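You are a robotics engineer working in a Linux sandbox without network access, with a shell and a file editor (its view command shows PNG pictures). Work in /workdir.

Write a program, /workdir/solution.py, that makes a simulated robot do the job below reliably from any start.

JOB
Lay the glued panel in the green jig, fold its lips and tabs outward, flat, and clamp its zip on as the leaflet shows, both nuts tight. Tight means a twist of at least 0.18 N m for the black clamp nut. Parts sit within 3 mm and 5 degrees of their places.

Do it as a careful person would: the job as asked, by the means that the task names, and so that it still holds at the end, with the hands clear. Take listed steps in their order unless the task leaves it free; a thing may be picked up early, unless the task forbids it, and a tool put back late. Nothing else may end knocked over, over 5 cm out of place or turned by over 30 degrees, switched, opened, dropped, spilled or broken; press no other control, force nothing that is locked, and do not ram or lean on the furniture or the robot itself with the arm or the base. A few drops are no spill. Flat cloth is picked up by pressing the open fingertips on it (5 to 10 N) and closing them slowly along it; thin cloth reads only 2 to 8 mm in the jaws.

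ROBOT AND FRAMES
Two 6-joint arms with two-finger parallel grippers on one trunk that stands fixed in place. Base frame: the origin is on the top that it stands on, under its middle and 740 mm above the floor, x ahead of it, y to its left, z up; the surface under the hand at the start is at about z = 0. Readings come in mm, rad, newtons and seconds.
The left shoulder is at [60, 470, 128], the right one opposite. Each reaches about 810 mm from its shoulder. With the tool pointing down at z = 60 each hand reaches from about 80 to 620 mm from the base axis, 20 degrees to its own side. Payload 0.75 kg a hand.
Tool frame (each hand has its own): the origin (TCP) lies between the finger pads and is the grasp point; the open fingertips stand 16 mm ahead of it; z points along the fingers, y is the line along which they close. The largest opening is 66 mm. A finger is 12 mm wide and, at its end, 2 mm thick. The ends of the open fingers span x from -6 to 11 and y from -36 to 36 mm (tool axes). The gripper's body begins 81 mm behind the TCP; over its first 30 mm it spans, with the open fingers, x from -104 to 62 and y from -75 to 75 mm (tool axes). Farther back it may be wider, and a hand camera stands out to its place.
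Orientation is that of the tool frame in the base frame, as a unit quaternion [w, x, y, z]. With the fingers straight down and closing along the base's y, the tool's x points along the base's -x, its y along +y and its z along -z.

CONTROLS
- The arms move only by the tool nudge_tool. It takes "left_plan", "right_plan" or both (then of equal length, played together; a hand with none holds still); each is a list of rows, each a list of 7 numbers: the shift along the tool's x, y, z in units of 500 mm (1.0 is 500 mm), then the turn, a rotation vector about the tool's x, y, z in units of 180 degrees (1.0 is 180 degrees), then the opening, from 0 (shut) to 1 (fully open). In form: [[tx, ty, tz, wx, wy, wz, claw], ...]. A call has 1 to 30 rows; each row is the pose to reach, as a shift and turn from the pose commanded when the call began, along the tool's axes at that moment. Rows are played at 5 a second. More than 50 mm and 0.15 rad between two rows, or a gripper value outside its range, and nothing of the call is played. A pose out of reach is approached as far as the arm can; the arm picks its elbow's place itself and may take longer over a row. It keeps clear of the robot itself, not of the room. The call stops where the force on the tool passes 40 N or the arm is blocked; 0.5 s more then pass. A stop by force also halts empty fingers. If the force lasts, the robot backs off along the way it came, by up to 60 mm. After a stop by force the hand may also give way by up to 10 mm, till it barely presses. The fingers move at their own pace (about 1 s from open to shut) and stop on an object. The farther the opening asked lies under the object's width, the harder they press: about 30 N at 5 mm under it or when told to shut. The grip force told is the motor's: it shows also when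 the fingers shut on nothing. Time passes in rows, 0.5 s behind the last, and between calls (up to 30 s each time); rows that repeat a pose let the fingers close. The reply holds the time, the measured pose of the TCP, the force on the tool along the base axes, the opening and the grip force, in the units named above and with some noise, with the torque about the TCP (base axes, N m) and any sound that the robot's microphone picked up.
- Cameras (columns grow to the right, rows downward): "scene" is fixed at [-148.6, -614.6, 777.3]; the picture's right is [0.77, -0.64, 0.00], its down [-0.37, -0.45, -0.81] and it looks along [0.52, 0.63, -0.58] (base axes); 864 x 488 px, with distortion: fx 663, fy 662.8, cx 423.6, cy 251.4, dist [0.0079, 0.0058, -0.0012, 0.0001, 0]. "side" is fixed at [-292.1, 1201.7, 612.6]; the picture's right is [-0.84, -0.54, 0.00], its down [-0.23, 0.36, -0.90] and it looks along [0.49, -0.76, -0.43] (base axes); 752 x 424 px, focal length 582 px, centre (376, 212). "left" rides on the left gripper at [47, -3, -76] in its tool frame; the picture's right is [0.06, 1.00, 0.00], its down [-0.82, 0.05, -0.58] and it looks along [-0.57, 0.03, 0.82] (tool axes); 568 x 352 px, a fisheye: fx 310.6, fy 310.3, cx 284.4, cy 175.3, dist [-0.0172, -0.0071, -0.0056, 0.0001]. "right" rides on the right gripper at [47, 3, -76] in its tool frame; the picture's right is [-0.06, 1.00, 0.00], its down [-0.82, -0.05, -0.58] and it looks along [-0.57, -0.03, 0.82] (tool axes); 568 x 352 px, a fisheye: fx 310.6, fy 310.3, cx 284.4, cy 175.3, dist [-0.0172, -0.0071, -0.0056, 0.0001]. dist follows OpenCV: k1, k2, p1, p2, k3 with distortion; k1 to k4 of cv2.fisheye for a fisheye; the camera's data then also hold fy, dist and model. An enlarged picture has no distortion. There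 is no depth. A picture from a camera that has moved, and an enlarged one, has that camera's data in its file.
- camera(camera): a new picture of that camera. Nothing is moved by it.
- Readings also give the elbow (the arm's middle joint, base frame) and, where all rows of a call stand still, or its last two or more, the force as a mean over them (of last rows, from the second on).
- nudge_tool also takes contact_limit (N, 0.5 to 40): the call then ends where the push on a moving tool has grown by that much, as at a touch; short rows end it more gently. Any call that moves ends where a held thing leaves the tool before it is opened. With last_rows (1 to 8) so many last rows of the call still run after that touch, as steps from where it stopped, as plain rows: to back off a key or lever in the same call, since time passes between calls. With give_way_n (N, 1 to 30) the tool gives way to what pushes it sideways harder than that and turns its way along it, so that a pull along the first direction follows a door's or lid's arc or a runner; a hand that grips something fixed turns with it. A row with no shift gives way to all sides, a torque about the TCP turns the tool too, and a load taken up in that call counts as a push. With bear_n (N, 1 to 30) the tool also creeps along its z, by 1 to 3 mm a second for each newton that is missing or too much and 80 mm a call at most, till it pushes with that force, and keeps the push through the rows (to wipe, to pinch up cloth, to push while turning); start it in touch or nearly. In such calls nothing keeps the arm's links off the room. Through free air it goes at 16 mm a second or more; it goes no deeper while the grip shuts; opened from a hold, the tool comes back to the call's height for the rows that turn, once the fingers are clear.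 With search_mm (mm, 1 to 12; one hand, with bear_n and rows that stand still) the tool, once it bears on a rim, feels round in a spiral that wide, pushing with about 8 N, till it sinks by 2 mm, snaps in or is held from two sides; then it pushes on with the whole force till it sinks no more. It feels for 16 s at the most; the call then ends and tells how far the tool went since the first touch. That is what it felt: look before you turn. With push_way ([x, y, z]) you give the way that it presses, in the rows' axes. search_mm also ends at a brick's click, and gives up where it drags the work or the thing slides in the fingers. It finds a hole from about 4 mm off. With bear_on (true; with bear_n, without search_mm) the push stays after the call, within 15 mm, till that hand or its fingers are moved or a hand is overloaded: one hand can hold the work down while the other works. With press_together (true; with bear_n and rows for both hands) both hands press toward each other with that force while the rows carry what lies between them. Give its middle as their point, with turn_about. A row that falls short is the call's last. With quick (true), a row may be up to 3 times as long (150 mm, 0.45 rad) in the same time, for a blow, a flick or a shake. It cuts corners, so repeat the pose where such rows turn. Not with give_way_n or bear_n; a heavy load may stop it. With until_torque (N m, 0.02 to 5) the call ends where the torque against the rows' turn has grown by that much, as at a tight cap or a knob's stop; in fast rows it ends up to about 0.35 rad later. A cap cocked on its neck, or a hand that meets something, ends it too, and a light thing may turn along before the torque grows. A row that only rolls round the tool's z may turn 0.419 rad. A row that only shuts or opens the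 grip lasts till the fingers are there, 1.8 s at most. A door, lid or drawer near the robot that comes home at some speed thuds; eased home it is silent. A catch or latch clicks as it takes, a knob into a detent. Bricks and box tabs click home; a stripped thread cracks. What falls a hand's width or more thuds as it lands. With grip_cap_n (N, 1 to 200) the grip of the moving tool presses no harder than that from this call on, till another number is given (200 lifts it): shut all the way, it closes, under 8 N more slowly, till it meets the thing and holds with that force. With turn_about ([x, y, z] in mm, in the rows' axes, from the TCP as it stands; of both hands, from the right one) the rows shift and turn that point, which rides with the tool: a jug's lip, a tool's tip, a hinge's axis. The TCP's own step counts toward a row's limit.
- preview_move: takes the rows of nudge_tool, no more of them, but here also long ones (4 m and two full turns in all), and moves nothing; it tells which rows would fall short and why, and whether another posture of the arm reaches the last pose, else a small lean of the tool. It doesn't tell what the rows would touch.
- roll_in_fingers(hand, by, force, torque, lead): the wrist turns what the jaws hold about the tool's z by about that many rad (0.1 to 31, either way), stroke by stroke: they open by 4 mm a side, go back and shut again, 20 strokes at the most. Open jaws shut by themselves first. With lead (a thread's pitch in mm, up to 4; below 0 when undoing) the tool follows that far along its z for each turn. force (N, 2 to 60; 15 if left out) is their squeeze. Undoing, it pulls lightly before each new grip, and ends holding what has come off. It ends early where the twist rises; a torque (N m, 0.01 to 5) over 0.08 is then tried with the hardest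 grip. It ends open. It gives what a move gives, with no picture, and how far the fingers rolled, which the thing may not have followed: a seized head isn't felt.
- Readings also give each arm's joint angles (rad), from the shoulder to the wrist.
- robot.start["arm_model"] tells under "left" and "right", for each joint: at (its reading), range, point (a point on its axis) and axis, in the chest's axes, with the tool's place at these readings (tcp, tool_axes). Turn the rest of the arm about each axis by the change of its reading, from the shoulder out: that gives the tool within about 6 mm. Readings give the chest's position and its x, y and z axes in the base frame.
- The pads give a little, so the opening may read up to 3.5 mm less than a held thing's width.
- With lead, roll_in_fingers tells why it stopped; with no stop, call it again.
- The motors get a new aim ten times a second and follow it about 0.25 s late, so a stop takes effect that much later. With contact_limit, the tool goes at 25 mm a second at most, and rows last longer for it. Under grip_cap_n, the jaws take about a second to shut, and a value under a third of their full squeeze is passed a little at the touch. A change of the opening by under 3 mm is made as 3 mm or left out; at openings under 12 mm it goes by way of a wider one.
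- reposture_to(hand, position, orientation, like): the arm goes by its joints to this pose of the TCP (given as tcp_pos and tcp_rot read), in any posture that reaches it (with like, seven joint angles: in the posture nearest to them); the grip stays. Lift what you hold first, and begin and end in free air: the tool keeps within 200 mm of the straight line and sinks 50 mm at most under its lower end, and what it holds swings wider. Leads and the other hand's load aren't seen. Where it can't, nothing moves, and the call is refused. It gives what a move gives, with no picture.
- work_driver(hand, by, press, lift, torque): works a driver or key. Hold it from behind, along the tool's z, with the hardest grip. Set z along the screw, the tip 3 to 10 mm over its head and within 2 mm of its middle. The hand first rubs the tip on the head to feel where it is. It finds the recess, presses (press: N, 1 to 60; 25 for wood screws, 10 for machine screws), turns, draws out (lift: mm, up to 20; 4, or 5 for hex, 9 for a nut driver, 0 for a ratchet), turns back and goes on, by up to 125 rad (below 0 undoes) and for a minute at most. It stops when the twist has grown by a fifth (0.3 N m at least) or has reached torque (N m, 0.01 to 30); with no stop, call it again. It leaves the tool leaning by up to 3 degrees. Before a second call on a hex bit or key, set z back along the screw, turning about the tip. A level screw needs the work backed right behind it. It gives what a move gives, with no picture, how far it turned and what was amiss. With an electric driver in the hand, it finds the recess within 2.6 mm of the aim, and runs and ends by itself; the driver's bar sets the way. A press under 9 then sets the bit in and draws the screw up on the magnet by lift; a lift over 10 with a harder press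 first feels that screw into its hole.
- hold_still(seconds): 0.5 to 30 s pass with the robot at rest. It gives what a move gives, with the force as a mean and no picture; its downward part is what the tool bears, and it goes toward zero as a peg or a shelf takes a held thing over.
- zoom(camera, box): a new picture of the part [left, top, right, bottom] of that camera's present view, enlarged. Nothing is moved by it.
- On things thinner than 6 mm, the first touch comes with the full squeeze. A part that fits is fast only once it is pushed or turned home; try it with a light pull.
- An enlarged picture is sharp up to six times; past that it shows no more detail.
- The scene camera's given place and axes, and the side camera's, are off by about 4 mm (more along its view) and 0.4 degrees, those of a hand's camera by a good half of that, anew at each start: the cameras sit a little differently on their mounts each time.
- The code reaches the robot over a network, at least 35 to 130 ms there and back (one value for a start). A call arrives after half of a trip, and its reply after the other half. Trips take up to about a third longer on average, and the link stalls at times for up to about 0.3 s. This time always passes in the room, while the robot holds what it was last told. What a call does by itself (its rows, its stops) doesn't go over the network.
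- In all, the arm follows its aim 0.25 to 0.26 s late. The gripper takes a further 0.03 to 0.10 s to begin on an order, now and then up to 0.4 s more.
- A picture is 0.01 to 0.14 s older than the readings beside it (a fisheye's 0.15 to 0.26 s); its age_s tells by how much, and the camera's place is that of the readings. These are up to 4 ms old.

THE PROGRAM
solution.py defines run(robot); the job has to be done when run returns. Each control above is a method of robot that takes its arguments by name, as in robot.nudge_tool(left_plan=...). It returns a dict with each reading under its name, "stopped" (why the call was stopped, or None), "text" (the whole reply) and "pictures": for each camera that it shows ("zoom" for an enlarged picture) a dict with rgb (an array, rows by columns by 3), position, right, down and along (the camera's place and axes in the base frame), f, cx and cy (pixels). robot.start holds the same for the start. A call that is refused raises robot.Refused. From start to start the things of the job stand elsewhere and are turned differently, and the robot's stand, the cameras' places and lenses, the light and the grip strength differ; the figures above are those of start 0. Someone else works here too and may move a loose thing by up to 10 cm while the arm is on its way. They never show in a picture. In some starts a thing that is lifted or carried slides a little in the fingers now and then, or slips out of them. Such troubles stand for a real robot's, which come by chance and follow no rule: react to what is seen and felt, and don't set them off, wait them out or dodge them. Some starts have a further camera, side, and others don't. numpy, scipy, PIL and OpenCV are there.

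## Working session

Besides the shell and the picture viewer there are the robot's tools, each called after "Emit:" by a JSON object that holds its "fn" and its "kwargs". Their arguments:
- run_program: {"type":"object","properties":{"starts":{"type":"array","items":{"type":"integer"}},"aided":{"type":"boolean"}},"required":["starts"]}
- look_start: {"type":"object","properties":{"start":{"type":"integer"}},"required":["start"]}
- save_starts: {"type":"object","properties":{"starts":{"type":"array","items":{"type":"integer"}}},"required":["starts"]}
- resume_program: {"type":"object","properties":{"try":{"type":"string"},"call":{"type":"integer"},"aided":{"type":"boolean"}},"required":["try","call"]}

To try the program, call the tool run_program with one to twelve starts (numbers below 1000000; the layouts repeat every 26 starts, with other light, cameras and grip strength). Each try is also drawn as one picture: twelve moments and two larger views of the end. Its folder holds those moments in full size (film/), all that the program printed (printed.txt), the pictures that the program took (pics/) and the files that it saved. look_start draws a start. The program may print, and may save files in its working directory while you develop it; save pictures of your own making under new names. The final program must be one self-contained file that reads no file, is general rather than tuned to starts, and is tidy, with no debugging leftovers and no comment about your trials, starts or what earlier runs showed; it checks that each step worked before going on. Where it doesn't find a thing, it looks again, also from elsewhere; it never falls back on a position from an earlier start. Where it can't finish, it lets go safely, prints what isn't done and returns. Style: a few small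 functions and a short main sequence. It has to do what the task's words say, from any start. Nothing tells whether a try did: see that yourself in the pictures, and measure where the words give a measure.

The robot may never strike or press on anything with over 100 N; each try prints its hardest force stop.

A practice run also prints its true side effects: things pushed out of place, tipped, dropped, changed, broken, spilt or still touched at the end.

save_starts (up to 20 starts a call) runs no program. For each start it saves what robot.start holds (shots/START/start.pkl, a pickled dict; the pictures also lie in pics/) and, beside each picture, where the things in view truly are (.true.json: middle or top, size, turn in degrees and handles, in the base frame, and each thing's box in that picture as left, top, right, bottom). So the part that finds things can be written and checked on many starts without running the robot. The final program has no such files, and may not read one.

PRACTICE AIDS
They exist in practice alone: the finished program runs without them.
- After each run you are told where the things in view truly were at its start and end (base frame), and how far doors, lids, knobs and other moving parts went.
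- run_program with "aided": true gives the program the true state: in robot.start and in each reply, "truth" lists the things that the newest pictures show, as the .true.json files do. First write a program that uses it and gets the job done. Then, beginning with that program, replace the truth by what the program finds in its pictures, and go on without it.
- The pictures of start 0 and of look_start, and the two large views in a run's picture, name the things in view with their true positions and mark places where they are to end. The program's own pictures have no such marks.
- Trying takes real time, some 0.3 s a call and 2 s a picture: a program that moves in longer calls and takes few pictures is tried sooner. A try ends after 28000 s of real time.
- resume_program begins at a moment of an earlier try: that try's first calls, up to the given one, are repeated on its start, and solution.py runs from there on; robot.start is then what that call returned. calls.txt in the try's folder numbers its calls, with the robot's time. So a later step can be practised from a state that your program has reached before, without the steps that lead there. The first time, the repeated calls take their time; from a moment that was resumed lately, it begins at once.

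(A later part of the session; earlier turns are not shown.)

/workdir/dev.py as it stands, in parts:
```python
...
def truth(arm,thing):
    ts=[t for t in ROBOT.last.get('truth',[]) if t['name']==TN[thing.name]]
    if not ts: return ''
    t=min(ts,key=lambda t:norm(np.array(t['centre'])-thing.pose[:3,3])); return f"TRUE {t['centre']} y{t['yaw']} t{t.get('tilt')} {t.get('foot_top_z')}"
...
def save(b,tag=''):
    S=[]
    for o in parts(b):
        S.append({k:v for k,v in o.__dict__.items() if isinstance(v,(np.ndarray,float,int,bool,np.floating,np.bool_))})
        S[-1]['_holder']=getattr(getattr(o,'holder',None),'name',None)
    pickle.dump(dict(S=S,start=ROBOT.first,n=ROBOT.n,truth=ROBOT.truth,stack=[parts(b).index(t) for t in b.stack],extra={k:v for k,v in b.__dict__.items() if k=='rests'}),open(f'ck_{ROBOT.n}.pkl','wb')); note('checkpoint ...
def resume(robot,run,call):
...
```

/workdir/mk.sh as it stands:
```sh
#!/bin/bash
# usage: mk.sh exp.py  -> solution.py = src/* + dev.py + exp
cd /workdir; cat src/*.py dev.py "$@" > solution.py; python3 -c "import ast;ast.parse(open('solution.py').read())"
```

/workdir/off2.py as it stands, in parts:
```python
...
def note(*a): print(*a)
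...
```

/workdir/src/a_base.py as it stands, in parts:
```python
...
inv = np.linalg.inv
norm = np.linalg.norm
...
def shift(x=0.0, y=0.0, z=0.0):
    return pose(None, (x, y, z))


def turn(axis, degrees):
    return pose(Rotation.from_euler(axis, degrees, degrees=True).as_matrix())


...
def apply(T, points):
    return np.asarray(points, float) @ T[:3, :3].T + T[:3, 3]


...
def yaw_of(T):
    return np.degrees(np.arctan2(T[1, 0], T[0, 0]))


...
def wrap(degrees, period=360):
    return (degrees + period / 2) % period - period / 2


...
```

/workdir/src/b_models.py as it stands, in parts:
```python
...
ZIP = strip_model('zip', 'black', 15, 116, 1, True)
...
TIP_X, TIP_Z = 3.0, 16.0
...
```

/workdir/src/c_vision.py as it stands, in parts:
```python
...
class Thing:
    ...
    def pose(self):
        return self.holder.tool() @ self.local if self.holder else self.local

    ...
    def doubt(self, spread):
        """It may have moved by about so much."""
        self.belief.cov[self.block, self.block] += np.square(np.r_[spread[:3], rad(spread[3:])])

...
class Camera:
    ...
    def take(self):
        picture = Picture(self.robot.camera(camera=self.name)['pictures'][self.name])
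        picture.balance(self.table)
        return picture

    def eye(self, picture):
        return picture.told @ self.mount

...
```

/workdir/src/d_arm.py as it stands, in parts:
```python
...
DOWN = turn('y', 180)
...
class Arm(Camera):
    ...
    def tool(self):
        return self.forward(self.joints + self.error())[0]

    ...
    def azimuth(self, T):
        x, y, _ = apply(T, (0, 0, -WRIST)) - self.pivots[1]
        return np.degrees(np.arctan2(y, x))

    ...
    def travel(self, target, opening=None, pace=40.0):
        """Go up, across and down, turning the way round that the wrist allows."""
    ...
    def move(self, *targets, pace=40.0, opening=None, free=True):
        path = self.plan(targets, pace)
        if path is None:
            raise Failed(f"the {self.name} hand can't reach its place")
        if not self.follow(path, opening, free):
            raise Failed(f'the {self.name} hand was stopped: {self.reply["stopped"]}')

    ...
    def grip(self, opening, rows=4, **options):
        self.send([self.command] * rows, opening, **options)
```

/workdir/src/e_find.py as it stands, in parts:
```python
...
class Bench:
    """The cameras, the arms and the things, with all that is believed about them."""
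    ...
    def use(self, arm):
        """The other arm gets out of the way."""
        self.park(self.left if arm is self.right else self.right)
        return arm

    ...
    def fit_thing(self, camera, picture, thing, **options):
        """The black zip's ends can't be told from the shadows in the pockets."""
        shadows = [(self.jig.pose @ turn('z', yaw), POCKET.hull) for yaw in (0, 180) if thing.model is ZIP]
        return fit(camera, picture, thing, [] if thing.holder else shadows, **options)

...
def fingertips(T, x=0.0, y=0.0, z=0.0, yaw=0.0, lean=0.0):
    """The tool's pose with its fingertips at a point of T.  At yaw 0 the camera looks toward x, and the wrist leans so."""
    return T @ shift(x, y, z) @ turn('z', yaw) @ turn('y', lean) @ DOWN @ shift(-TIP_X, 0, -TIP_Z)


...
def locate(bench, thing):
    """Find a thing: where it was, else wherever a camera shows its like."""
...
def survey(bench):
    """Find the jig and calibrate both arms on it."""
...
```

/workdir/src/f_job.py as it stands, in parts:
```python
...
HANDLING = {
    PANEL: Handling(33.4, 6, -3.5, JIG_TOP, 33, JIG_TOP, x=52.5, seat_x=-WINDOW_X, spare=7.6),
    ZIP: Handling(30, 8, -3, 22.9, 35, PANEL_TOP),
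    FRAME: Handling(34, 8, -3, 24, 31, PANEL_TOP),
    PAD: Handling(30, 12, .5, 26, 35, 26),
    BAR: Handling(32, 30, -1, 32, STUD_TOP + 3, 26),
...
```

```bash
cd /workdir && for r in 028 029 030 031; do echo == $r; grep -hE "grasp |down|grip|lifted|in hand|trouble|lowered|released" runs/${r}_start0/log.txt | cut -c1-230; done; cat runs/032_start0/log.txt | cut -c1-200 | head -60
```

```text
== 028
[67] grasp zip left 15 90 20 30
[71] pregrasp [0.9, '83/88 e12/12'] [380.5  -82.19  13.95  -0.01   0.03  71.09]
[73] down [-0.1  -0.4  -0.63 -0.12 -0.   -0.03] [-4.   8.5 -1.8]
[74] grip 29.4 7.7 TRUE [384.0, -81.0, 17.0] y-19.0 t0 [14.0, 20.0]
[75] lifted 29.4 TRUE [384.0, -82.0, 35.0] y-19.0 t0 [32.0, 38.0]
[78] in hand [1.1, '48/51 e0/0'] [  16.53   -0.06   20.8  -115.6   115.31  -22.08] in jig [-0.15  0.62 44.78  1.28 -0.45  0.09] TRUE [335.0, 165.0, 48.0] y-90.0 t2 [41.0, 54.0]
[80] in hand [0.1, '33/50 e0/0'] [  16.55   -0.05   20.73 -115.39  115.07  -22.44] in jig [-0.06  0.14 34.29  0.49  0.01  0.06] TRUE [335.0, 165.0, 37.0] y-90.0 t1 [33.0, 41.0]
[81] lowered [ 0.41  0.07 24.02  0.07 -0.07  0.12] [-1.9  0.9 -1.1] TRUE [336.0, 165.0, 27.0] y-90.0 t1 [24.0, 30.0]
[82] released TRUE [336.0, 165.0, 25.0] y-90.0 t0 [23.0, 28.0]
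[89] grasp frame right -45 -90 25 30
[91] pregrasp [0.2, '110/114 e12/16'] [ 359.7  -144.98   13.99    0.01   -0.02   71.11]
[95] down [-0.16 -0.52 -0.97 -0.21 -0.09  0.02] [-2.8 -2.  -2. ]
[96] grip 33.2 7.5 TRUE [362.0, -144.0, 15.0] y-19.0 t0 [14.0, 16.0]
[97] trouble the right hand was stopped: stopped in row 3 (right hand): the held thing left the tool; the commanded pose is now the measured one 15.7 TRUE [362.0, -144.0, 15.0] y-19.0 t0 [14.0, 16.0]
[101] grasp frame right -45 -90 25 30
[103] pregrasp [0.4, '114/118 e12/16'] [ 359.74 -145.01   14.      0.02   -0.03   71.19]
[109] down [ 0.65 -0.36  0.12  0.17  0.27 -0.01] [1.4 1.1 0.4]
[110] grip 33.6 7.9 TRUE [362.0, -144.0, 15.0] y-19.0 t0 [14.0, 16.0]
[111] lifted 33.6 TRUE [361.0, -145.0, 33.0] y-19.0 t0 [31.0, 34.0]
[113] in hand [0.2, '37/82 e0/16'] [ 44.17  -0.    33.45 113.42 113.42  25.19] in jig [ 1.55 -0.45 41.73 -0.   -0.57 -0.14] TRUE [337.0, 164.0, 43.0] y-90.0 t1 [42.0, 44.0]
[113] trouble the frame has slipped 33.6 TRUE [337.0, 164.0, 43.0] y-90.0 t1 [42.0, 44.0]
[122] grasp pad left 0 -90 0 30
[124] pregrasp [3.8, '149/153 e16/16'] [434.89 169.11  13.1    0.26  -1.43  -1.57]
[128] down [-0.6   0.57 -0.59  0.04 -0.16 -0.06] [-6.8  5.8 -2.4]
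[129] grip 28.7 10.0 TRUE [438.0, 169.0, 17.0] y-92.0 t0 [14.0, 20.0]
[130] lifted 28.7 TRUE [439.0, 168.0, 36.0] y-91.0 t0 [33.0, 39.0]
[132] in hand [4.7, '132/137 e15/16'] [   0.65   -0.06   17.89 -126.8  -126.97   -1.48] in jig [-0.04 -1.07 42.78 -0.51  1.    0.06] TRUE [335.0, 166.0, 48.0] y-90.0 t2 [44.0, 52.0]
[140] in hand [0.7, '118/138 e16/16'] [   0.23   -0.12   18.05 -126.4  -126.5    -2.26] in jig [ 0.81 -0.39 33.7   0.1   0.82  0.02] TRUE [336.0, 167.0, 39.0] y-90.0 t1 [35.0, 43.0]
[141] lowered [ 0.55 -0.44 25.34  0.04  0.06  0.17] [ 3.2 -4.3  0.9] TRUE [336.0, 167.0, 31.0] y-90.0 t2 [24.0, 37.0]
[142] released TRUE [336.0, 167.0, 31.0] y-90.0 t2 [25.0, 37.0]
[145] grasp pad left 0 -90 0 30
[147] pregrasp [4.9, '151/156 e14/16'] [334.05 165.95  28.84   0.92  -0.77   0.21]
[150] down [ 0.2   0.57  0.45 -0.01  0.06  0.12] [ 0.1 -0.1 -1.8]
[151] grip 28.7 10.4 TRUE [336.0, 167.0, 31.0] y-90.0 t1 [25.0, 37.0]
[152] lifted 28.7 TRUE [337.0, 166.0, 51.0] y-90.0 t1 [46.0, 57.0]
[154] in hand [3.2, '135/137 e16/16'] [   0.01    0.     16.81 -126.78 -127.04   -0.47] in jig [-0.12 -2.68 41.24  0.17  0.75 -0.04] TRUE [335.0, 165.0, 46.0] y-90.0 t1 [42.0, 50.0]
[157] in hand [0.5, '126/138 e16/16'] [  -0.55   -0.06   16.82 -126.45 -126.68   -1.04] in jig [ 0.15 -0.55 34.49  0.02  0.49  0.13] TRUE [335.0, 167.0, 39.0] y-90.0 t0 [36.0, 43.0]
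[158] lowered [ 0.28  0.35 26.26  0.05  0.04  0.18] [-0.2 -1.6 -0.7] TRUE [335.0, 168.0, 31.0] y-90.0 t2 [24.0, 38.0]
[159] released TRUE [335.0, 168.0, 31.0] y-90.0 t2 [25.0, 38.0]
[162] grasp pad left 0 -90 0 30
[164] pregrasp [7.6, '150/157 e13/16'] [333.57 166.26  29.91   1.16  -0.53   0.12]
[166] down [-0.58  0.48  0.33 -0.13 -0.1   0.05] [-0.2  0.2 -1.3]
[167] grip 28.7 10.6 TRUE [336.0, 168.0, 31.0] y-90.0 t2 [25.0, 38.0]
[168] lifted 28.7 TRUE [337.0, 167.0, 52.0] y-90.0 t2 [45.0, 58.0]
[170] in hand [3.5, '136/137 e16/16'] [   1.23   -0.01   17.49 -127.05 -126.91   -0.05] in jig [-1.05 -0.93 40.23  0.45  0.54 -0.27] TRUE [335.0, 167.0, 45.0] y-90.0 t1 [41.0, 50.0]
[173] in hand [0.5, '123/137 e16/16'] [   1.31   -0.06   17.43 -126.76 -126.57   -0.78] in jig [ 0.06 -0.27 33.34  0.02  0.65  0.08] TRUE [335.0, 167.0, 38.0] y-90.0 t0 [35.0, 42.0]
[174] lowered [ 0.64  0.69 26.04  0.17  0.07  0.2 ] [ 3.6 -4.7  5. ] TRUE [336.0, 168.0, 31.0] y-90.0 t2 [24.0, 38.0]
[175] released TRUE [336.0, 168.0, 31.0] y-90.0 t2 [25.0, 38.0]
[178] grasp pad left 0 -90 0 30
[180] pregrasp [7.5, '147/156 e13/16'] [333.85 166.77  30.16   1.01  -0.29   0.06]
[183] down [ 0.48  0.45 -0.34 -0.    0.08  0.31] [ 0.5  0.8 -1.1]
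[184] grip 28.7 11.4 TRUE [336.0, 168.0, 31.0] y-90.0 t2 [25.0, 38.0]
[185] lifted 28.7 TRUE [337.0, 167.0, 51.0] y-90.0 t2 [45.0, 57.0]
[187] in hand [4.1, '138/138 e16/16'] [  -0.2    -0.02   18.23 -126.97 -127.01   -0.12] in jig [-2.02 -0.65 41.36  0.55  0.53  0.08] TRUE [334.0, 167.0, 46.0] y-90.0 t1 [42.0, 51.0]
[191] in hand [0.2, '123/138 e15/16'] [  -0.39   -0.05   18.24 -126.77 -126.79   -0.45] in jig [ 0.48 -0.41 33.62  0.08  0.27  0.1 ] TRUE [336.0, 167.0, 39.0] y-90.0 t0 [35.0, 42.0]
[192] lowered [-0.29  0.16 26.07 -0.13  0.09  0.1 ] [ 0.3 -1.7 -1.1] TRUE [335.0, 168.0, 31.0] y-90.0 t2 [24.0, 38.0]
[193] released TRUE [335.0, 168.0, 31.0] y-90.0 t2 [25.0, 38.0]
[196] grasp pad left 0 -90 0 30
[198] pregrasp [6.2, '142/156 e12/16'] [333.04 166.69  30.2    1.1    0.03   0.2 ]
[201] down [-0.11 -0.39  0.14  0.07 -0.1  -0.24] [ 1.1 -1.4 -1. ]
[202] grip 28.7 11.0 TRUE [335.0, 168.0, 32.0] y-90.0 t2 [25.0, 38.0]
[203] lifted 28.7 TRUE [336.0, 166.0, 51.0] y-90.0 t2 [45.0, 58.0]
[205] in hand [4.0, '138/138 e16/16'] [   0.15   -0.     17.95 -126.73 -127.47    0.13] in jig [-1.31 -0.9  40.64  0.43  0.24 -0.45] TRUE [334.0, 167.0, 46.0] y-90.0 t1 [41.0, 50.0]
[210] in hand [0.2, '126/140 e16/16'] [  -0.35   -0.04   17.96 -126.52 -127.18   -0.15] in jig [-0.31 -0.35 34.19  0.15  0.45  0.07] TRUE [335.0, 168.0, 39.0] y-90.0 t0 [36.0, 43.0]
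[211] lowered [ 0.55 -0.55 26.66 -0.1   0.03  0.19] [-1.9  1.6 -1.6] TRUE [336.0, 167.0, 31.0] y-90.0 t1 [26.0, 37.0]
[212] released TRUE [336.0, 168.0, 31.0] y-90.0 t2 [25.0, 37.0]
[215] grasp pad left 0 -90 0 30
[217] pregrasp [5.9, '146/156 e12/16'] [334.07 166.31  29.52   1.08  -0.42   0.16]
[221] down [ 0.65  0.3  -0.27  0.06  0.05 -0.24] [-6.2  4.8 -2.8]
[222] grip 28.7 9.9 TRUE [337.0, 168.0, 31.0] y-90.0 t2 [25.0, 38.0]
[223] lifted 28.7 TRUE [337.0, 167.0, 51.0] y-90.0 t2 [44.0, 57.0]
[225] in hand [3.5, '135/138 e16/16'] [   0.1    -0.04   18.15 -126.46 -127.63   -0.41] in jig [-0.99 -0.04 40.73  0.55  0.52 -0.67] TRUE [335.0, 167.0, 46.0] y-91.0 t1 [41.0, 50.0]
[228] in hand [0.2, '123/138 e15/16'] [  -0.17   -0.06   18.09 -126.31 -127.34   -0.63] in jig [ 0.5  -0.69 34.01  0.02  0.25  0.05] TRUE [336.0, 167.0, 39.0] y-90.0 t0 [35.0, 42.0]
[229] lowered [ 0.17 -0.2  26.57 -0.25 -0.02  0.11] [ 0.   0.7 -1.8] TRUE [336.0, 167.0, 31.0] y-90.0 t1 [25.0, 37.0]
[230] released TRUE [336.0, 167.0, 31.0] y-90.0 t2 [25.0, 37.0]
== 029
[26] grasp panel left 0 -90 0 30
[28] pregrasp [1.2, '63/66 e14/15'] [338.5  488.26  14.     0.02  -0.01   0.72]
[30] down [ 0.03  0.71 -0.41  0.01 -0.05  0.18] [ 2.2 -0.2 -1.1]
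[31] grip 33.2 6.3 TRUE [341.0, 488.0, 15.0] y-89.0 t0 [14.0, 16.0]
[32] lifted 33.2 TRUE [343.0, 488.0, 35.0] y-90.0 t0 [34.0, 36.0]
[34] in hand [0.2, '33/41 e5/13'] [   3.11  -52.7    13.3  -127.01 -126.98    0.39] in jig [-28.62   1.07  41.71   0.83  -0.28  -0.06] TRUE [307.0, 166.0, 43.0] y-90.0 t2 [39.0, 48.0]
[42] in hand [0.0, '32/41 e4/13'] [   3.13  -52.7    13.29 -127.02 -126.98    0.37] in jig [-30.1    0.47  33.41  -0.19   0.    -0.03] TRUE [305.0, 165.0, 35.0] y-90.0 t2 [32.0, 38.0]
[43] lowered [-31.43   1.88  23.96   0.14   0.2   -0.06] [-2.8  3.3 -2.3] TRUE [304.0, 166.0, 26.0] y-90.0 t2 [22.0, 29.0]
[44] released TRUE [305.0, 165.0, 21.0] y-90.0 t0 [20.0, 21.0]
[68] grasp zip left 15 90 20 30
[72] pregrasp [0.9, '88/89 e12/12'] [380.42 -82.68  13.94  -0.01   0.04  70.97]
[77] down [-0.19 -0.43  0.31 -0.04 -0.04  0.1 ] [-1.2  2.2 -1. ]
[78] grip 29.4 8.7 TRUE [384.0, -82.0, 17.0] y-19.0 t0 [14.0, 20.0]
[79] lifted 29.4 TRUE [384.0, -82.0, 35.0] y-19.0 t0 [32.0, 38.0]
[82] in hand [0.1, '47/51 e0/0'] [  17.23    0.01   19.66 -116.13  116.24  -20.87] in jig [-0.66  0.82 44.97  0.15 -0.36  0.37] TRUE [335.0, 166.0, 48.0] y-90.0 t0 [45.0, 51.0]
[90] in hand [0.0, '33/51 e0/0'] [  17.22    0.01   19.68 -116.03  116.19  -20.97] in jig [ 1.33  1.15 35.11  0.22 -0.1   0.48] TRUE [337.0, 166.0, 38.0] y-90.0 t0 [35.0, 41.0]
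[94] lowered [ 0.6  -0.31 24.69 -0.18  0.23  0.28] [-3.4  4.4  2. ] TRUE [336.0, 165.0, 28.0] y-90.0 t0 [25.0, 31.0]
[95] released TRUE [336.0, 165.0, 25.0] y-90.0 t0 [23.0, 28.0]
[100] grasp zip left 0 -90 0 30
[102] pregrasp [0.8, '50/89 e6/12'] [333.41 165.19  28.46  -0.49   6.25  -0.2 ]
[105] down [ 0.74  0.65  0.36 -0.14  0.02 -0.45] [-0.1 -0.8 -0.6]
[106] grip 0.0 12.9 TRUE [336.0, 165.0, 25.0] y-90.0 t0 [23.0, 28.0]
[106] trouble the fingers missed the zip 0.0 TRUE [336.0, 165.0, 25.0] y-90.0 t0 [23.0, 28.0]
[112] grasp zip left 0 -90 0 30
[114] pregrasp [1.1, '49/89 e6/12'] [333.41 165.39  28.72  -0.53   5.96  -0.22]
[116] down [-0.25  0.65 -0.37 -0.1   0.2  -0.25] [ 2.5 -3.4 -1. ]
[117] grip 0.0 13.1 TRUE [336.0, 165.0, 25.0] y-90.0 t0 [23.0, 28.0]
[117] trouble the fingers missed the zip 0.0 TRUE [336.0, 165.0, 25.0] y-90.0 t0 [23.0, 28.0]
[123] grasp zip left 0 -90 0 30
[125] pregrasp [1.0, '52/89 e8/12'] [333.61 165.15  28.62  -0.29   5.96  -0.15]
[127] down [-1.02 -0.16 -1.29 -0.13 -0.3  -0.04] [ 3.3 -4.1 -1. ]
[128] grip 0.0 23.8 TRUE [336.0, 165.0, 25.0] y-90.0 t0 [23.0, 28.0]
[128] trouble the fingers missed the zip 0.0 TRUE [336.0, 165.0, 25.0] y-90.0 t0 [23.0, 28.0]
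[134] grasp zip left 0 -90 0 30
[136] pregrasp [1.1, '50/89 e7/12'] [333.6  165.3   28.64  -0.44   5.92  -0.26]
[139] down [ 0.78  0.03  0.88  0.17  0.1  -0.34] [ 0.4  0.3 -1.2]
[140] grip 0.0 17.8 TRUE [336.0, 165.0, 25.0] y-90.0 t0 [23.0, 28.0]
[140] trouble the fingers missed the zip 0.0 TRUE [336.0, 165.0, 25.0] y-90.0 t0 [23.0, 28.0]
[146] grasp zip left 0 -90 0 30
[148] pregrasp [0.8, '48/89 e5/12'] [333.39 165.3   28.69  -0.36   6.13  -0.2 ]
[150] down [-0.43  0.21 -0.35  0.03 -0.13 -0.14] [ 4.  -2.4 -0.8]
[151] grip 0.0 23.2 TRUE [336.0, 165.0, 25.0] y-90.0 t0 [23.0, 28.0]
[151] trouble the fingers missed the zip 0.0 TRUE [336.0, 165.0, 25.0] y-90.0 t0 [23.0, 28.0]
== 030
[68] grasp zip left 15 90 20 30
[72] pregrasp [0.3, '88/89 e12/12'] [380.66 -82.88  13.9   -0.02   0.03  70.99]
[80] down [-0.01  0.18  1.45 -0.02  0.12 -0.1 ] [-5.  10.6 -2.5]
[81] grip 29.4 8.1 TRUE [383.0, -82.0, 17.0] y-19.0 t0 [15.0, 20.0]
[82] lifted 29.4 TRUE [382.0, -83.0, 34.0] y-19.0 t0 [31.0, 37.0]
[85] in hand [0.7, '46/50 e0/0'] [  18.08    0.01   17.94 -116.04  116.16  -21.  ] in jig [-0.25  0.21 46.54  0.42 -0.17  0.36] TRUE [335.0, 166.0, 50.0] y-90.0 t0 [47.0, 53.0]
[93] in hand [0.0, '28/50 e0/0'] [  18.15    0.01   17.75 -116.09  116.23  -20.91] in jig [ 0.27 -0.29 36.29 -0.4   0.15  0.26] TRUE [336.0, 165.0, 39.0] y-90.0 t0 [36.0, 43.0]
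[97] lowered [ 1.13 -0.76 26.68 -0.26 -0.07  0.1 ] [-2.8  3.2  2.5] TRUE [337.0, 165.0, 30.0] y-90.0 t1 [25.0, 35.0]
[98] released TRUE [336.0, 165.0, 25.0] y-90.0 t0 [23.0, 28.0]
[103] grasp zip left 0 -90 0 30
[105] pregrasp [0.7, '33/63 e0/0'] [334.79 161.99  14.1   -0.    -0.05  -0.3 ]
[110] down [-0.55  0.89 -9.98 -0.4  -0.5   0.07] [ 1.3  0.3 15.8]
[111] grip 29.7 7.5 TRUE [335.0, 164.0, 25.0] y-90.0 t0 [23.0, 28.0]
[112] lifted 29.4 TRUE [335.0, 164.0, 42.0] y-90.0 t0 [39.0, 44.0]
[114] in hand [24.7, '67/68 e12/12'] [  6.88   0.02  16.34 126.88 126.91   1.3 ] in jig [-1.2  -0.29 49.46 -1.66  0.4  -0.25] TRUE [334.0, 166.0, 53.0] y-90.0 t2 [47.0, 59.0]
[122] in hand [0.2, '52/67 e12/12'] [  7.69  -0.    16.06 126.98 126.98   1.61] in jig [ 0.21  0.65 35.22 -0.03  0.16  0.02] TRUE [336.0, 166.0, 39.0] y-90.0 t1 [36.0, 42.0]
[126] in hand [0.1, '53/67 e12/12'] [  7.76   0.04  15.63 127.12 127.17   1.59] in jig [ 0.17 -0.21 36.12 -0.07  0.38 -0.06] TRUE [335.0, 165.0, 39.0] y-90.0 t1 [36.0, 42.0]
[130] lowered [ 0.2  -1.16 25.32 -0.18  0.02 -0.02] [ 6.3 -8.9 -0.9] TRUE [335.0, 164.0, 28.0] y-90.0 t2 [22.0, 35.0]
[131] released TRUE [335.0, 164.0, 25.0] y-90.0 t0 [23.0, 28.0]
[136] grasp zip left 0 -90 0 30
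[138] pregrasp [0.3, '32/62 e0/0'] [334.97 162.09  14.09  -0.    -0.05  -0.08]
[140] down [ -0.27   0.59 -10.33  -0.38  -0.56   0.14] [ 0.7  0.3 16.4]
[141] grip 29.7 7.8 TRUE [335.0, 164.0, 25.0] y-90.0 t0 [22.0, 28.0]
[142] lifted 29.4 TRUE [336.0, 164.0, 41.0] y-90.0 t0 [38.0, 44.0]
[144] in hand [23.8, '66/67 e12/12'] [   5.77    0.08   16.49 -126.64 -127.23    0.53] in jig [ 0.46  1.21 49.63 -0.04  0.2  -0.21] TRUE [336.0, 167.0, 53.0] y-90.0 t0 [50.0, 57.0]
[152] in hand [0.4, '49/68 e12/12'] [   6.31    0.07   15.92 -126.5  -127.05    0.4 ] in jig [ 0.76  0.   35.4  -0.03  0.28  0.08] TRUE [336.0, 165.0, 39.0] y-90.0 t0 [36.0, 42.0]
[156] lowered [-0.41 -0.11 22.76  0.15 -0.13  0.01] [ 4.9 -8.1 -3.1] TRUE [335.0, 165.0, 26.0] y-90.0 t1 [22.0, 30.0]
[157] released TRUE [335.0, 165.0, 25.0] y-90.0 t0 [23.0, 28.0]
[162] grasp zip left 0 -90 0 30
[164] pregrasp [0.5, '31/62 e0/0'] [334.34 162.04  14.08   0.    -0.06  -0.19]
[166] down [ -0.26  -0.66 -10.54  -0.23  -0.44   0.1 ] [-6.   7.  14.8]
[167] grip 29.7 6.3 TRUE [335.0, 164.0, 25.0] y-90.0 t0 [22.0, 28.0]
[168] lifted 29.7 TRUE [336.0, 164.0, 41.0] y-90.0 t0 [38.0, 44.0]
[170] in hand [23.9, '68/69 e12/12'] [   5.97    0.1    16.89 -126.94 -126.9     0.19] in jig [-1.19  0.86 48.66 -0.2   0.51  0.05] TRUE [334.0, 167.0, 53.0] y-90.0 t1 [50.0, 56.0]
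[176] in hand [0.4, '52/69 e12/12'] [   6.56    0.04   16.47 -126.8  -126.63   -0.18] in jig [-0.63  0.59 35.58 -0.    0.67  0.08] TRUE [335.0, 166.0, 39.0] y-90.0 t1 [36.0, 42.0]
[180] lowered [ 0.4  -0.59 22.58  0.29  0.09 -0.11] [ 7.1 -9.7 -1.9] TRUE [336.0, 165.0, 26.0] y-90.0 t1 [22.0, 30.0]
[181] released TRUE [336.0, 165.0, 25.0] y-90.0 t0 [23.0, 28.0]
[186] grasp zip left 0 -90 0 30
[188] pregrasp [0.8, '32/61 e0/0'] [335.17 162.05  14.09  -0.    -0.05  -0.31]
[191] down [ -0.84   1.   -10.88  -0.5   -0.69   0.18] [-4.1  5.3 13.9]
[192] grip 29.7 5.8 TRUE [335.0, 165.0, 25.0] y-90.0 t0 [22.0, 28.0]
[193] lifted 29.7 TRUE [336.0, 164.0, 41.0] y-90.0 t0 [38.0, 44.0]
[195] in hand [23.3, '68/70 e12/12'] [   6.79    0.11   17.   -126.83 -127.02    0.48] in jig [-0.08  0.98 49.52 -0.19  0.42  0.06] TRUE [335.0, 167.0, 53.0] y-90.0 t0 [51.0, 56.0]
[203] in hand [0.8, '59/69 e12/12'] [   7.12    0.15   16.11 -126.55 -126.81    0.69] in jig [-0.31  0.88 36.11  0.43  0.46 -0.21] TRUE [335.0, 166.0, 39.0] y-90.0 t0 [36.0, 42.0]
[207] lowered [-0.52 -0.27 22.36  0.01 -0.06 -0.09] [ 5.8 -8.3 -2.4] TRUE [335.0, 166.0, 25.0] y-90.0 t0 [23.0, 28.0]
[208] released TRUE [335.0, 166.0, 25.0] y-90.0 t0 [23.0, 28.0]
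[213] grasp zip left 0 -90 0 30
[215] pregrasp [0.7, '31/62 e0/0'] [334.63 164.55  14.09  -0.    -0.06  -0.31]
[219] down [ -0.86   1.42 -11.16  -0.52  -0.66   0.18] [-0.1  0.7 17.7]
[220] grip 33.6 5.5 TRUE [335.0, 165.0, 25.0] y-90.0 t0 [23.0, 28.0]
[220] trouble the fingers missed the zip 33.6 TRUE [335.0, 165.0, 25.0] y-90.0 t0 [23.0, 28.0]
== 031
[26] grasp panel left 0 -90 0 30
[28] pregrasp 1.4 64/66 e15/15 s-0.05 [338.4  488.32  14.01   0.02   0.02   0.74]
[31] down [-0.12 -0.58 -0.12 -0.19 -0.05  0.26] [-1.2  0.6 -1. ]
[32] grip 33.2 8.3 TRUE [340.0, 488.0, 15.0] y-89.0 t0 [14.0, 16.0]
[33] lifted 33.2 TRUE [341.0, 488.0, 35.0] y-89.0 t0 [34.0, 36.0]
[35] in hand 0.1 32/41 e4/13 s-0.00 [  2.95 -52.47  12.83 127.12 127.41  -0.12] in jig [-28.52   1.46  43.4    0.52  -0.4    0.18] TRUE [307.0, 166.0, 47.0] y-90.0 t2 [42.0, 52.0]
[43] in hand 0.0 33/41 e5/13 s-0.00 [  2.84 -52.47  12.82 127.14 127.39  -0.3 ] in jig [-30.01  -0.28  33.35  -0.09  -0.11  -0.21] TRUE [305.0, 164.0, 37.0] y-90.0 t2 [32.0, 42.0]
[44] lowered [-30.91  -0.15  23.25   0.01   0.19   0.04] [-1.6  0.3 -0.7] TRUE [304.0, 164.0, 27.0] y-90.0 t3 [22.0, 32.0]
[45] released TRUE [305.0, 165.0, 21.0] y-90.0 t0 [20.0, 21.0]
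[70] grasp zip left 15 90 20 30
[74] pregrasp 1.4 86/88 e12/12 s0.19 [380.39 -82.2   13.97   0.01   0.01  71.01]
[82] down [ 0.83 -0.63 -1.49  0.05  0.17 -0.04] [-3.2  5.  -2.6]
[83] grip 29.4 8.6 TRUE [384.0, -81.0, 17.0] y-19.0 t0 [15.0, 20.0]
[84] lifted 29.4 TRUE [384.0, -82.0, 40.0] y-19.0 t0 [37.0, 43.0]
[85] trouble the left hand was stopped: stopped in row 18 (left hand): the held thing left the tool; the commanded pose is now the measured one 7.3 TRUE [386.0, -6.0, 18.0] y35.0 t179 [13.0, 23.0]
[68] recognise zip scene 0.5 123/140 e24/24 s-0.16 True [380.95 -81.4   13.66  -0.72   0.51  70.75]
[68] recognise zip scene 1.1 98/140 e1/24 s-0.16 False [357.5  -75.03  13.97  -0.    -0.    70.  ]
[68] recognise zip scene 0.5 87/140 e5/24 s-0.15 False [ 425.03 -100.02   14.04   -0.      0.     70.  ]
[70] jig 1.0 127/165 e36/64 s0.07
[70] recognise zip right 0.2 139/140 e24/24 s-0.11 True [380.58 -82.09  12.86  -0.06   0.22  71.03]
[70] slider [np.float32(8.497086), np.float32(4.7465763)]
[77] ---- depth 0 force 8 actual [ 0.54 14.22 -0.31] 29.4 TRUE [384.0, -81.0, 17.0] y-19.0 t0 [14.0, 19.0]
[78] lift 29.4 rel [3.8  1.22 0.13] 0 [23.0, 29.0]
[79] wait 29.4 rel [3.63 1.48 0.07] 0 [24.0, 30.0]
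[79] FAIL the left hand can't reach its place
[79] fail 29.4 rel [3.63 1.48 0.07] 0 [24.0, 30.0]
[94] ---- depth -1 force 8 actual [ 0.9  15.32 -1.79] 29.4 TRUE [384.0, -80.0, 17.0] y-19.0 t0 [14.0, 19.0]
[95] lift 29.4 rel [2.92 1.36 0.72] 0 [19.0, 26.0]
[96] wait 29.4 rel [3.77 1.76 0.6 ] 0 [22.0, 27.0]
[96] FAIL the left hand can't reach its place
[96] fail 29.4 rel [3.77 1.76 0.6 ] 0 [22.0, 27.0]
[107] ---- depth -2 force 8 actual [ 0.84 13.85 -1.82] 29.4 TRUE [384.0, -80.0, 17.0] y-19.0 t0 [14.0, 19.0]
[108] lift 29.4 rel [ 2.9   1.59 -0.2 ] 0 [24.0, 29.0]
[109] wait 29.4 rel [2.62 1.51 0.  ] 0 [23.0, 29.0]
[109] FAIL the left hand can't reach its place
[109] fail 29.4 rel [2.62 1.51 0.  ] 0 [23.0, 29.0]
[118] ---- depth -3.5 force 8 actual [ 0.74 14.59 -3.56] 29.7 TRUE [383.0, -80.0, 17.0] y-19.0 t0 [14.0, 19.0]
[119] lift 29.7 rel [3.22 0.9  0.57] 1 [29.0, 35.0]
[120] wait 29.7 rel [3.56 1.69 0.1 ] 1 [28.0, 34.0]
[120] FAIL the left hand can't reach its place
[120] fail 29.7 rel [3.56 1.69 0.1 ] 1 [28.0, 34.0]
[133] ---- depth -5 force 8 actual [-0.1  15.83 -5.36] 29.4 TRUE [383.0, -81.0, 17.0] y-19.0 t0 [14.0, 21.0]
[134] lift 29.4 rel [3.52 0.94 0.61] 0 [24.0, 30.0]
[135] wait 29.4 rel [3.35 0.93 1.29] 0 [25.0, 31.0]
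[135] FAIL the left hand can't reach its place
[135] fail 29.4 rel [3.35 0.93 1.29] 0 [25.0, 31.0]
[146] ---- depth -3.5 force 15 actual [-0.18 15.49 -3.41] 29.0 TRUE [383.0, -82.0, 17.0] y-19.0 t0 [14.0, 20.0]
[147] lift 29.0 rel [2.67 0.3  0.63] 0 [24.0, 30.0]
[148] wait 29.0 rel [2.48 0.18 0.53] 0 [25.0, 31.0]
[148] FAIL the left hand can't reach its place
[148] fail 29.0 rel [2.48 0.18 0.53] 0 [25.0, 31.0]
[159] ---- depth -3.5 force 4 actual [-0.04 14.95 -3.77] 29.7 TRUE [384.0, -83.0, 17.0] y-19.0 t0 [14.0, 20.0]
[160] lift 29.7 rel [3.07 0.8  0.78] 0 [24.0, 30.0]
[161] wait 29.7 rel [3.1  0.88 0.66] 0 [25.0, 31.0]
[161] FAIL the left hand can't reach its place
[161] fail 29.7 rel [3.1  0.88 0.66] 0 [25.0, 31.0]
[168] ---- depth -5 force 25 actual [ 0.06 15.68 -5.12] 29.0 TRUE [383.0, -83.0, 17.0] y-19.0 t0 [14.0, 20.0]
[169] lift 29.0 rel [2.84 0.52 0.49] 0 [22.0, 28.0]
[170] wait 29.0 rel [3.49 0.2  0.71] 0 [25.0, 31.0]
[170] FAIL the left hand can't reach its place
[170] fail 29.0 rel [3.49 0.2  0.71] 0 [25.0, 31.0]
```

```bash
cd /workdir && cat > e6.py <<'EOF'
def main(robot):
    b=resume(robot,'031_start0',66); t=b.zip; how=HANDLING[ZIP]
    locate(b,t); arm=b.use(b.right); home=t.pose.copy()
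    for depth,force,y,lean in ((-5,8,0,0),(-5,8,15,0),(-5,8,0,20),(-5,15,0,0),(-5,8,15,20),(-5,8,0,0),(-5,8,-30,0),(-5,8,0,20)):
        grasp=fingertips(np.eye(4),0,y,depth,-90,lean)
        ab=lambda h: shift(z=h)@t.pose@grasp
        arm.move(ab(32),opening=44,pace=20) if norm(arm.tool()[:3,3]-ab(32)[:3,3])<60 else arm.travel(ab(32),44)
        t.doubt([2,2,.1,.05,.05,1]); pic=arm.take(); ok=b.fit_thing(arm,pic,t,widest=22)
        if not ok: note('lost'); break
        arm.move(ab(12),pace=10); arm.move(ab(0),pace=4)
        d=apply(inv(t.pose)@arm.tool(),(TIP_X,0,TIP_Z))
        arm.grip(0,8,grip_cap_n=force); note('---- depth',depth,'force',force,'y',y,'lean',lean,'actual',d,arm.width,truth(arm,t))
        T=arm.tool(); G=inv(T)@t.pose
        def rep(tag):
            tr=[x for x in robot.last['truth'] if x['name']=='black zip'][0]
            note(tag,arm.width,'rel',np.array(tr['centre'])-apply(arm.tool()@G,(0,0,2.5)),tr['tilt'],tr['foot_top_z'])
        try:
            arm.move(shift(z=10)@T,pace=5); rep('lift')
            for k in range(2):
                arm.travel(shift(250,-60,60)@turn('z',10)@inv(G),pace=25 if k==0 else 40); rep('away'); arm.travel(shift(z=18)@T,pace=25 if k==0 else 40); rep('back')
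            arm.move(shift(z=1.5)@T,pace=4)
        except Failed as e: note('FAIL',e); rep('fail'); return
        arm.grip(44,5); arm.move(shift(z=30)@arm.tool(),pace=10)
EOF
./mk.sh e6.py
```

```text
(no output)
```

Emit:
{"fn": "resume_program", "kwargs": {"try": "031_start0", "call": 66, "aided": true}}

```text
start 0: the program ran to its end; ended at 178 s after 14 calls; force stops 0; side effects: none; picture: runs/034_start0/film.png
truly, at the start (base frame, mm): glued purse panel middle [341.0, 488.0, 15.0], turned -89.0 degrees; black zip middle [383.0, -82.0, 17.0], turned -19.0 degrees; white stiffener frame middle [362.0, -144.0, 15.0], turned -19.0 degrees; red press pad middle [438.0, 169.0, 17.0], turned -92.0 degrees; press bar middle [502.0, 168.0, 18.0], turned -92.0 degrees; black clamp nut middle [187.0, 311.0, 8.0], turned 86.0 degrees; black clamp nut middle [575.0, 447.0, 8.0], turned 150.0 degrees; letter r type middle [388.0, -461.0, 20.0], turned 90.0 degrees; letter m type middle [442.0, -483.0, 20.0], turned -90.0 degrees; letter e type middle [388.0, -417.0, 20.0], turned -90.0 degrees; letter t type middle [442.0, -439.0, 20.0], turned -90.0 degrees; type board middle [415.0, -505.0, 5.0], turned -90.0 degrees; leaflet middle [609.0, -505.0, 133.0], turned -90.0 degrees; slotted plate middle [370.0, -315.0, 17.0], turned 0.0 degrees; plate rest middle [370.0, -315.0, 7.0], turned -90.0 degrees; lower window lip middle [365.0, 489.0, 19.0], turned to 68.0 degrees (shut 0.0, open 110.0)
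truly, at the end (base frame, mm): glued purse panel middle [306.0, 164.0, 21.0], turned -90.0 degrees; black zip middle [267.0, -63.0, 21.0], turned -71.0 degrees; white stiffener frame middle [362.0, -144.0, 15.0], turned -19.0 degrees; red press pad middle [438.0, 169.0, 17.0], turned -92.0 degrees; press bar middle [502.0, 168.0, 18.0], turned -92.0 degrees; black clamp nut middle [187.0, 311.0, 8.0], turned 86.0 degrees; black clamp nut middle [575.0, 447.0, 8.0], turned 150.0 degrees; zip rest middle [373.0, -113.0, 7.0], turned -109.0 degrees; second end tab middle [336.0, 77.0, 22.0], turned to -0.0 degrees (shut 0.0, open 110.0); panel rest middle [341.0, 488.0, 7.0], turned -89.0 degrees; lower window lip middle [328.0, 164.0, 22.0], turned to -0.0 degrees (shut 0.0, open 110.0); upper window lip middle [344.0, 164.0, 22.0], turned to -0.0 degrees (shut 0.0, open 110.0); slotted plate middle [370.0, -315.0, 17.0], turned 0.0 degrees; plate rest middle [370.0, -315.0, 7.0], turned -90.0 degrees; bar rest middle [470.0, 168.0, 7.0], turned -92.0 degrees; letter e type middle [388.0, -417.0, 20.0], turned -90.0 degrees
truly, parts that move: lower window lip turns from 0 (shut) to 110 (open) degrees: 68 at the start, -0 to 68 on the way, -0 at the end; upper window lip turns from 0 (shut) to 110 (open) degrees: -0 at the start, -0 to -0 on the way, -0 at the end; second end tab turns from 0 (shut) to 110 (open) degrees: -0 at the start, -0 to -0 on the way, -0 at the end
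```

```bash
cd /workdir && cat runs/034_start0/log.txt; tail -8 runs/034_start0/calls.txt | cut -c1-250
```

```text
[68] recognise zip scene 0.5 122/140 e24/24 s-0.16 True [380.9  -81.48  13.76  -0.72   0.55  70.78]
[68] recognise zip scene 1.3 95/140 e1/24 s-0.18 False [357.51 -75.01  13.95  -0.    -0.    70.  ]
[68] recognise zip scene 0.5 85/140 e5/24 s-0.16 False [ 425.03 -100.02   14.04   -0.      0.     70.  ]
[70] jig 1.0 125/164 e36/64 s0.09
[70] recognise zip right 0.3 139/140 e24/24 s-0.14 True [380.75 -82.1   12.99   0.01   0.17  71.04]
[70] slider [np.float32(8.525533), np.float32(4.568553)]
[75] ---- depth -5 force 8 y 0 lean 0 actual [-0.89 -1.29 -5.11] 29.4 TRUE [383.0, -82.0, 17.0] y-19.0 t0 [14.0, 19.0]
[76] lift 29.4 rel [ 2.17 -0.96  0.69] 0 [23.0, 28.0]
[77] away 29.4 rel [ 1.89 -0.64 -0.32] 0 [58.0, 64.0]
[78] back 29.4 rel [ 2.47 -0.84 -2.33] 1 [30.0, 38.0]
[79] away 29.4 rel [ 1.87 -0.99 -3.33] 1 [54.0, 62.0]
[80] FAIL the right hand was stopped: stopped in row 5 (right hand): the held thing left the tool; the commanded pose is now the measured one
[80] fail 2.1 rel [-22.73   3.67 -70.36] 2 [15.0, 26.0]
73 154.9 s nudge_tool
74 156.7 s nudge_tool
75 159.9 s nudge_tool
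76 161.7 s nudge_tool
77 166.3 s nudge_tool
78 170.9 s nudge_tool
79 175.1 s nudge_tool
80 177.6 s nudge_tool
```

View /workdir/runs/034_start0/film.png

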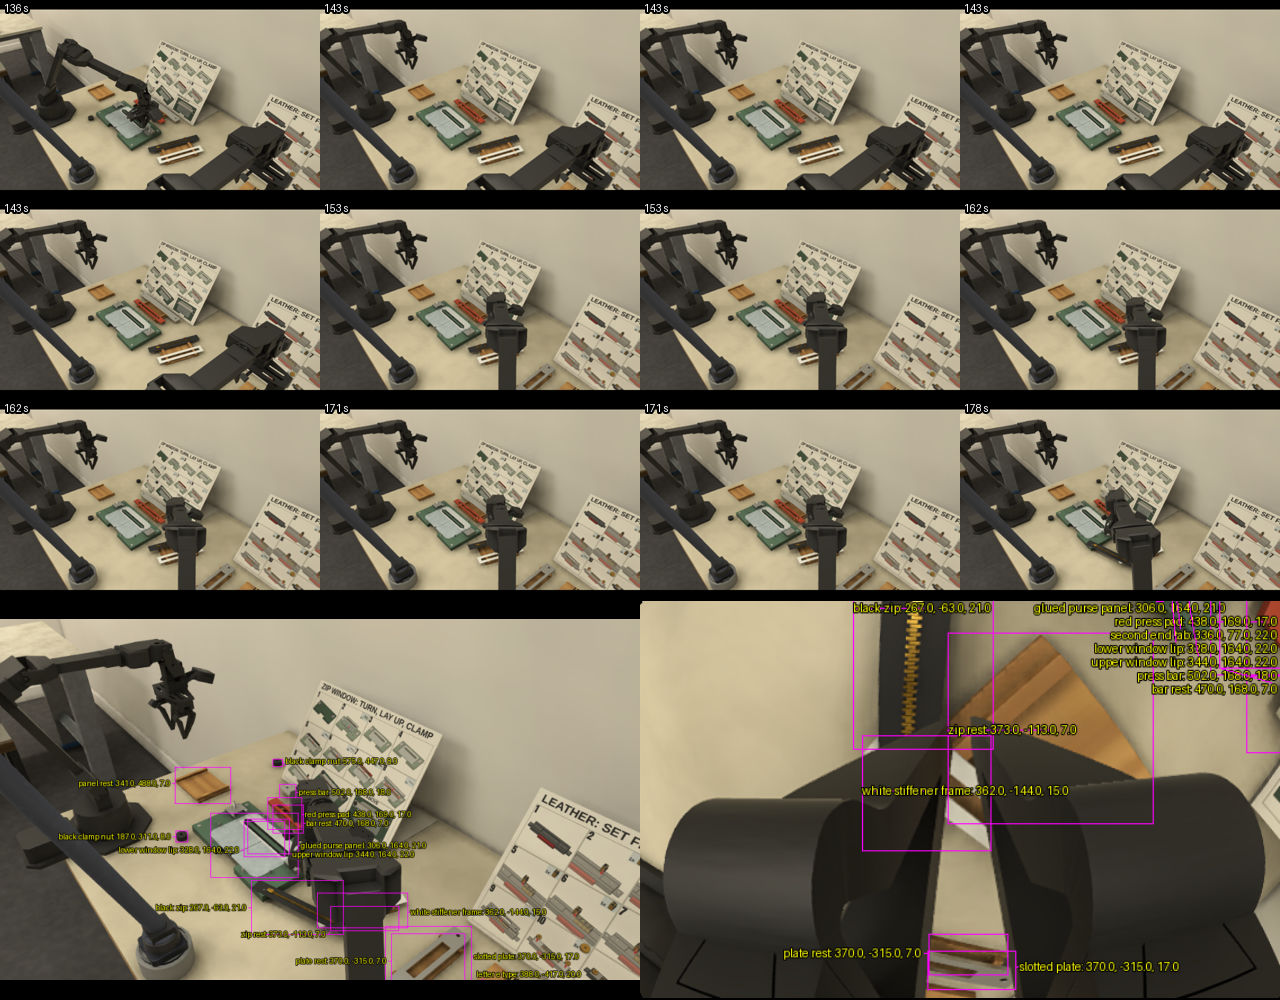

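```bash
cd /workdir && cat > e6.py <<'EOF'
def main(robot):
    b=Bench(robot); survey(b); t=b.zip; how=HANDLING[ZIP]
    locate(b,t); arm=b.use(b.right); save(b,'zip found')
    for depth,force,y,lean in ((-5,8,0,0),(-5,20,0,0),(-5,8,0,0)):
        yaw=min((90,-90),key=lambda a:abs(wrap(yaw_of(t.pose)+a-arm.azimuth(t.pose@DOWN))))
        grasp=fingertips(np.eye(4),0,y,depth,yaw,lean)
        ab=lambda h: shift(z=h)@t.pose@grasp
        arm.move(ab(32),opening=44,pace=20) if norm(arm.tool()[:3,3]-ab(32)[:3,3])<60 else arm.travel(ab(32),44)
        t.doubt([2,2,.1,.05,.05,1]); pic=arm.take(); ok=b.fit_thing(arm,pic,t,widest=22)
        if not ok: note('lost'); break
        arm.move(ab(12),pace=10); arm.move(ab(0),pace=4)
        d=apply(inv(t.pose)@arm.tool(),(TIP_X,0,TIP_Z))
        arm.grip(0,8,grip_cap_n=force); note('---- depth',depth,'force',force,'y',y,'lean',lean,'actual',d,arm.width,truth(arm,t))
        T=arm.tool(); G=inv(T)@t.pose
        def rep(tag):
            tr=[x for x in robot.last['truth'] if x['name']=='black zip'][0]
            note(tag,arm.width,'rel',np.array(tr['centre'])-apply(arm.tool()@G,(0,0,2.5)),tr['tilt'],tr['foot_top_z'])
        try:
            arm.move(shift(z=10)@T,pace=5); rep('lift')
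            for k in range(2):
                arm.travel(shift(250,-100,60)@turn('z',yaw_of(t.pose)-50)@inv(G),pace=25 if k==0 else 40); rep('away'); arm.travel(shift(z=18)@T,pace=25 if k==0 else 40); rep('back')
            arm.move(shift(z=1.5)@T,pace=4)
        except Failed as e: note('FAIL',e); rep('fail'); return
        arm.grip(44,5); arm.move(shift(z=30)@arm.tool(),pace=10)
EOF
./mk.sh e6.py
```

```text
(no output)
```

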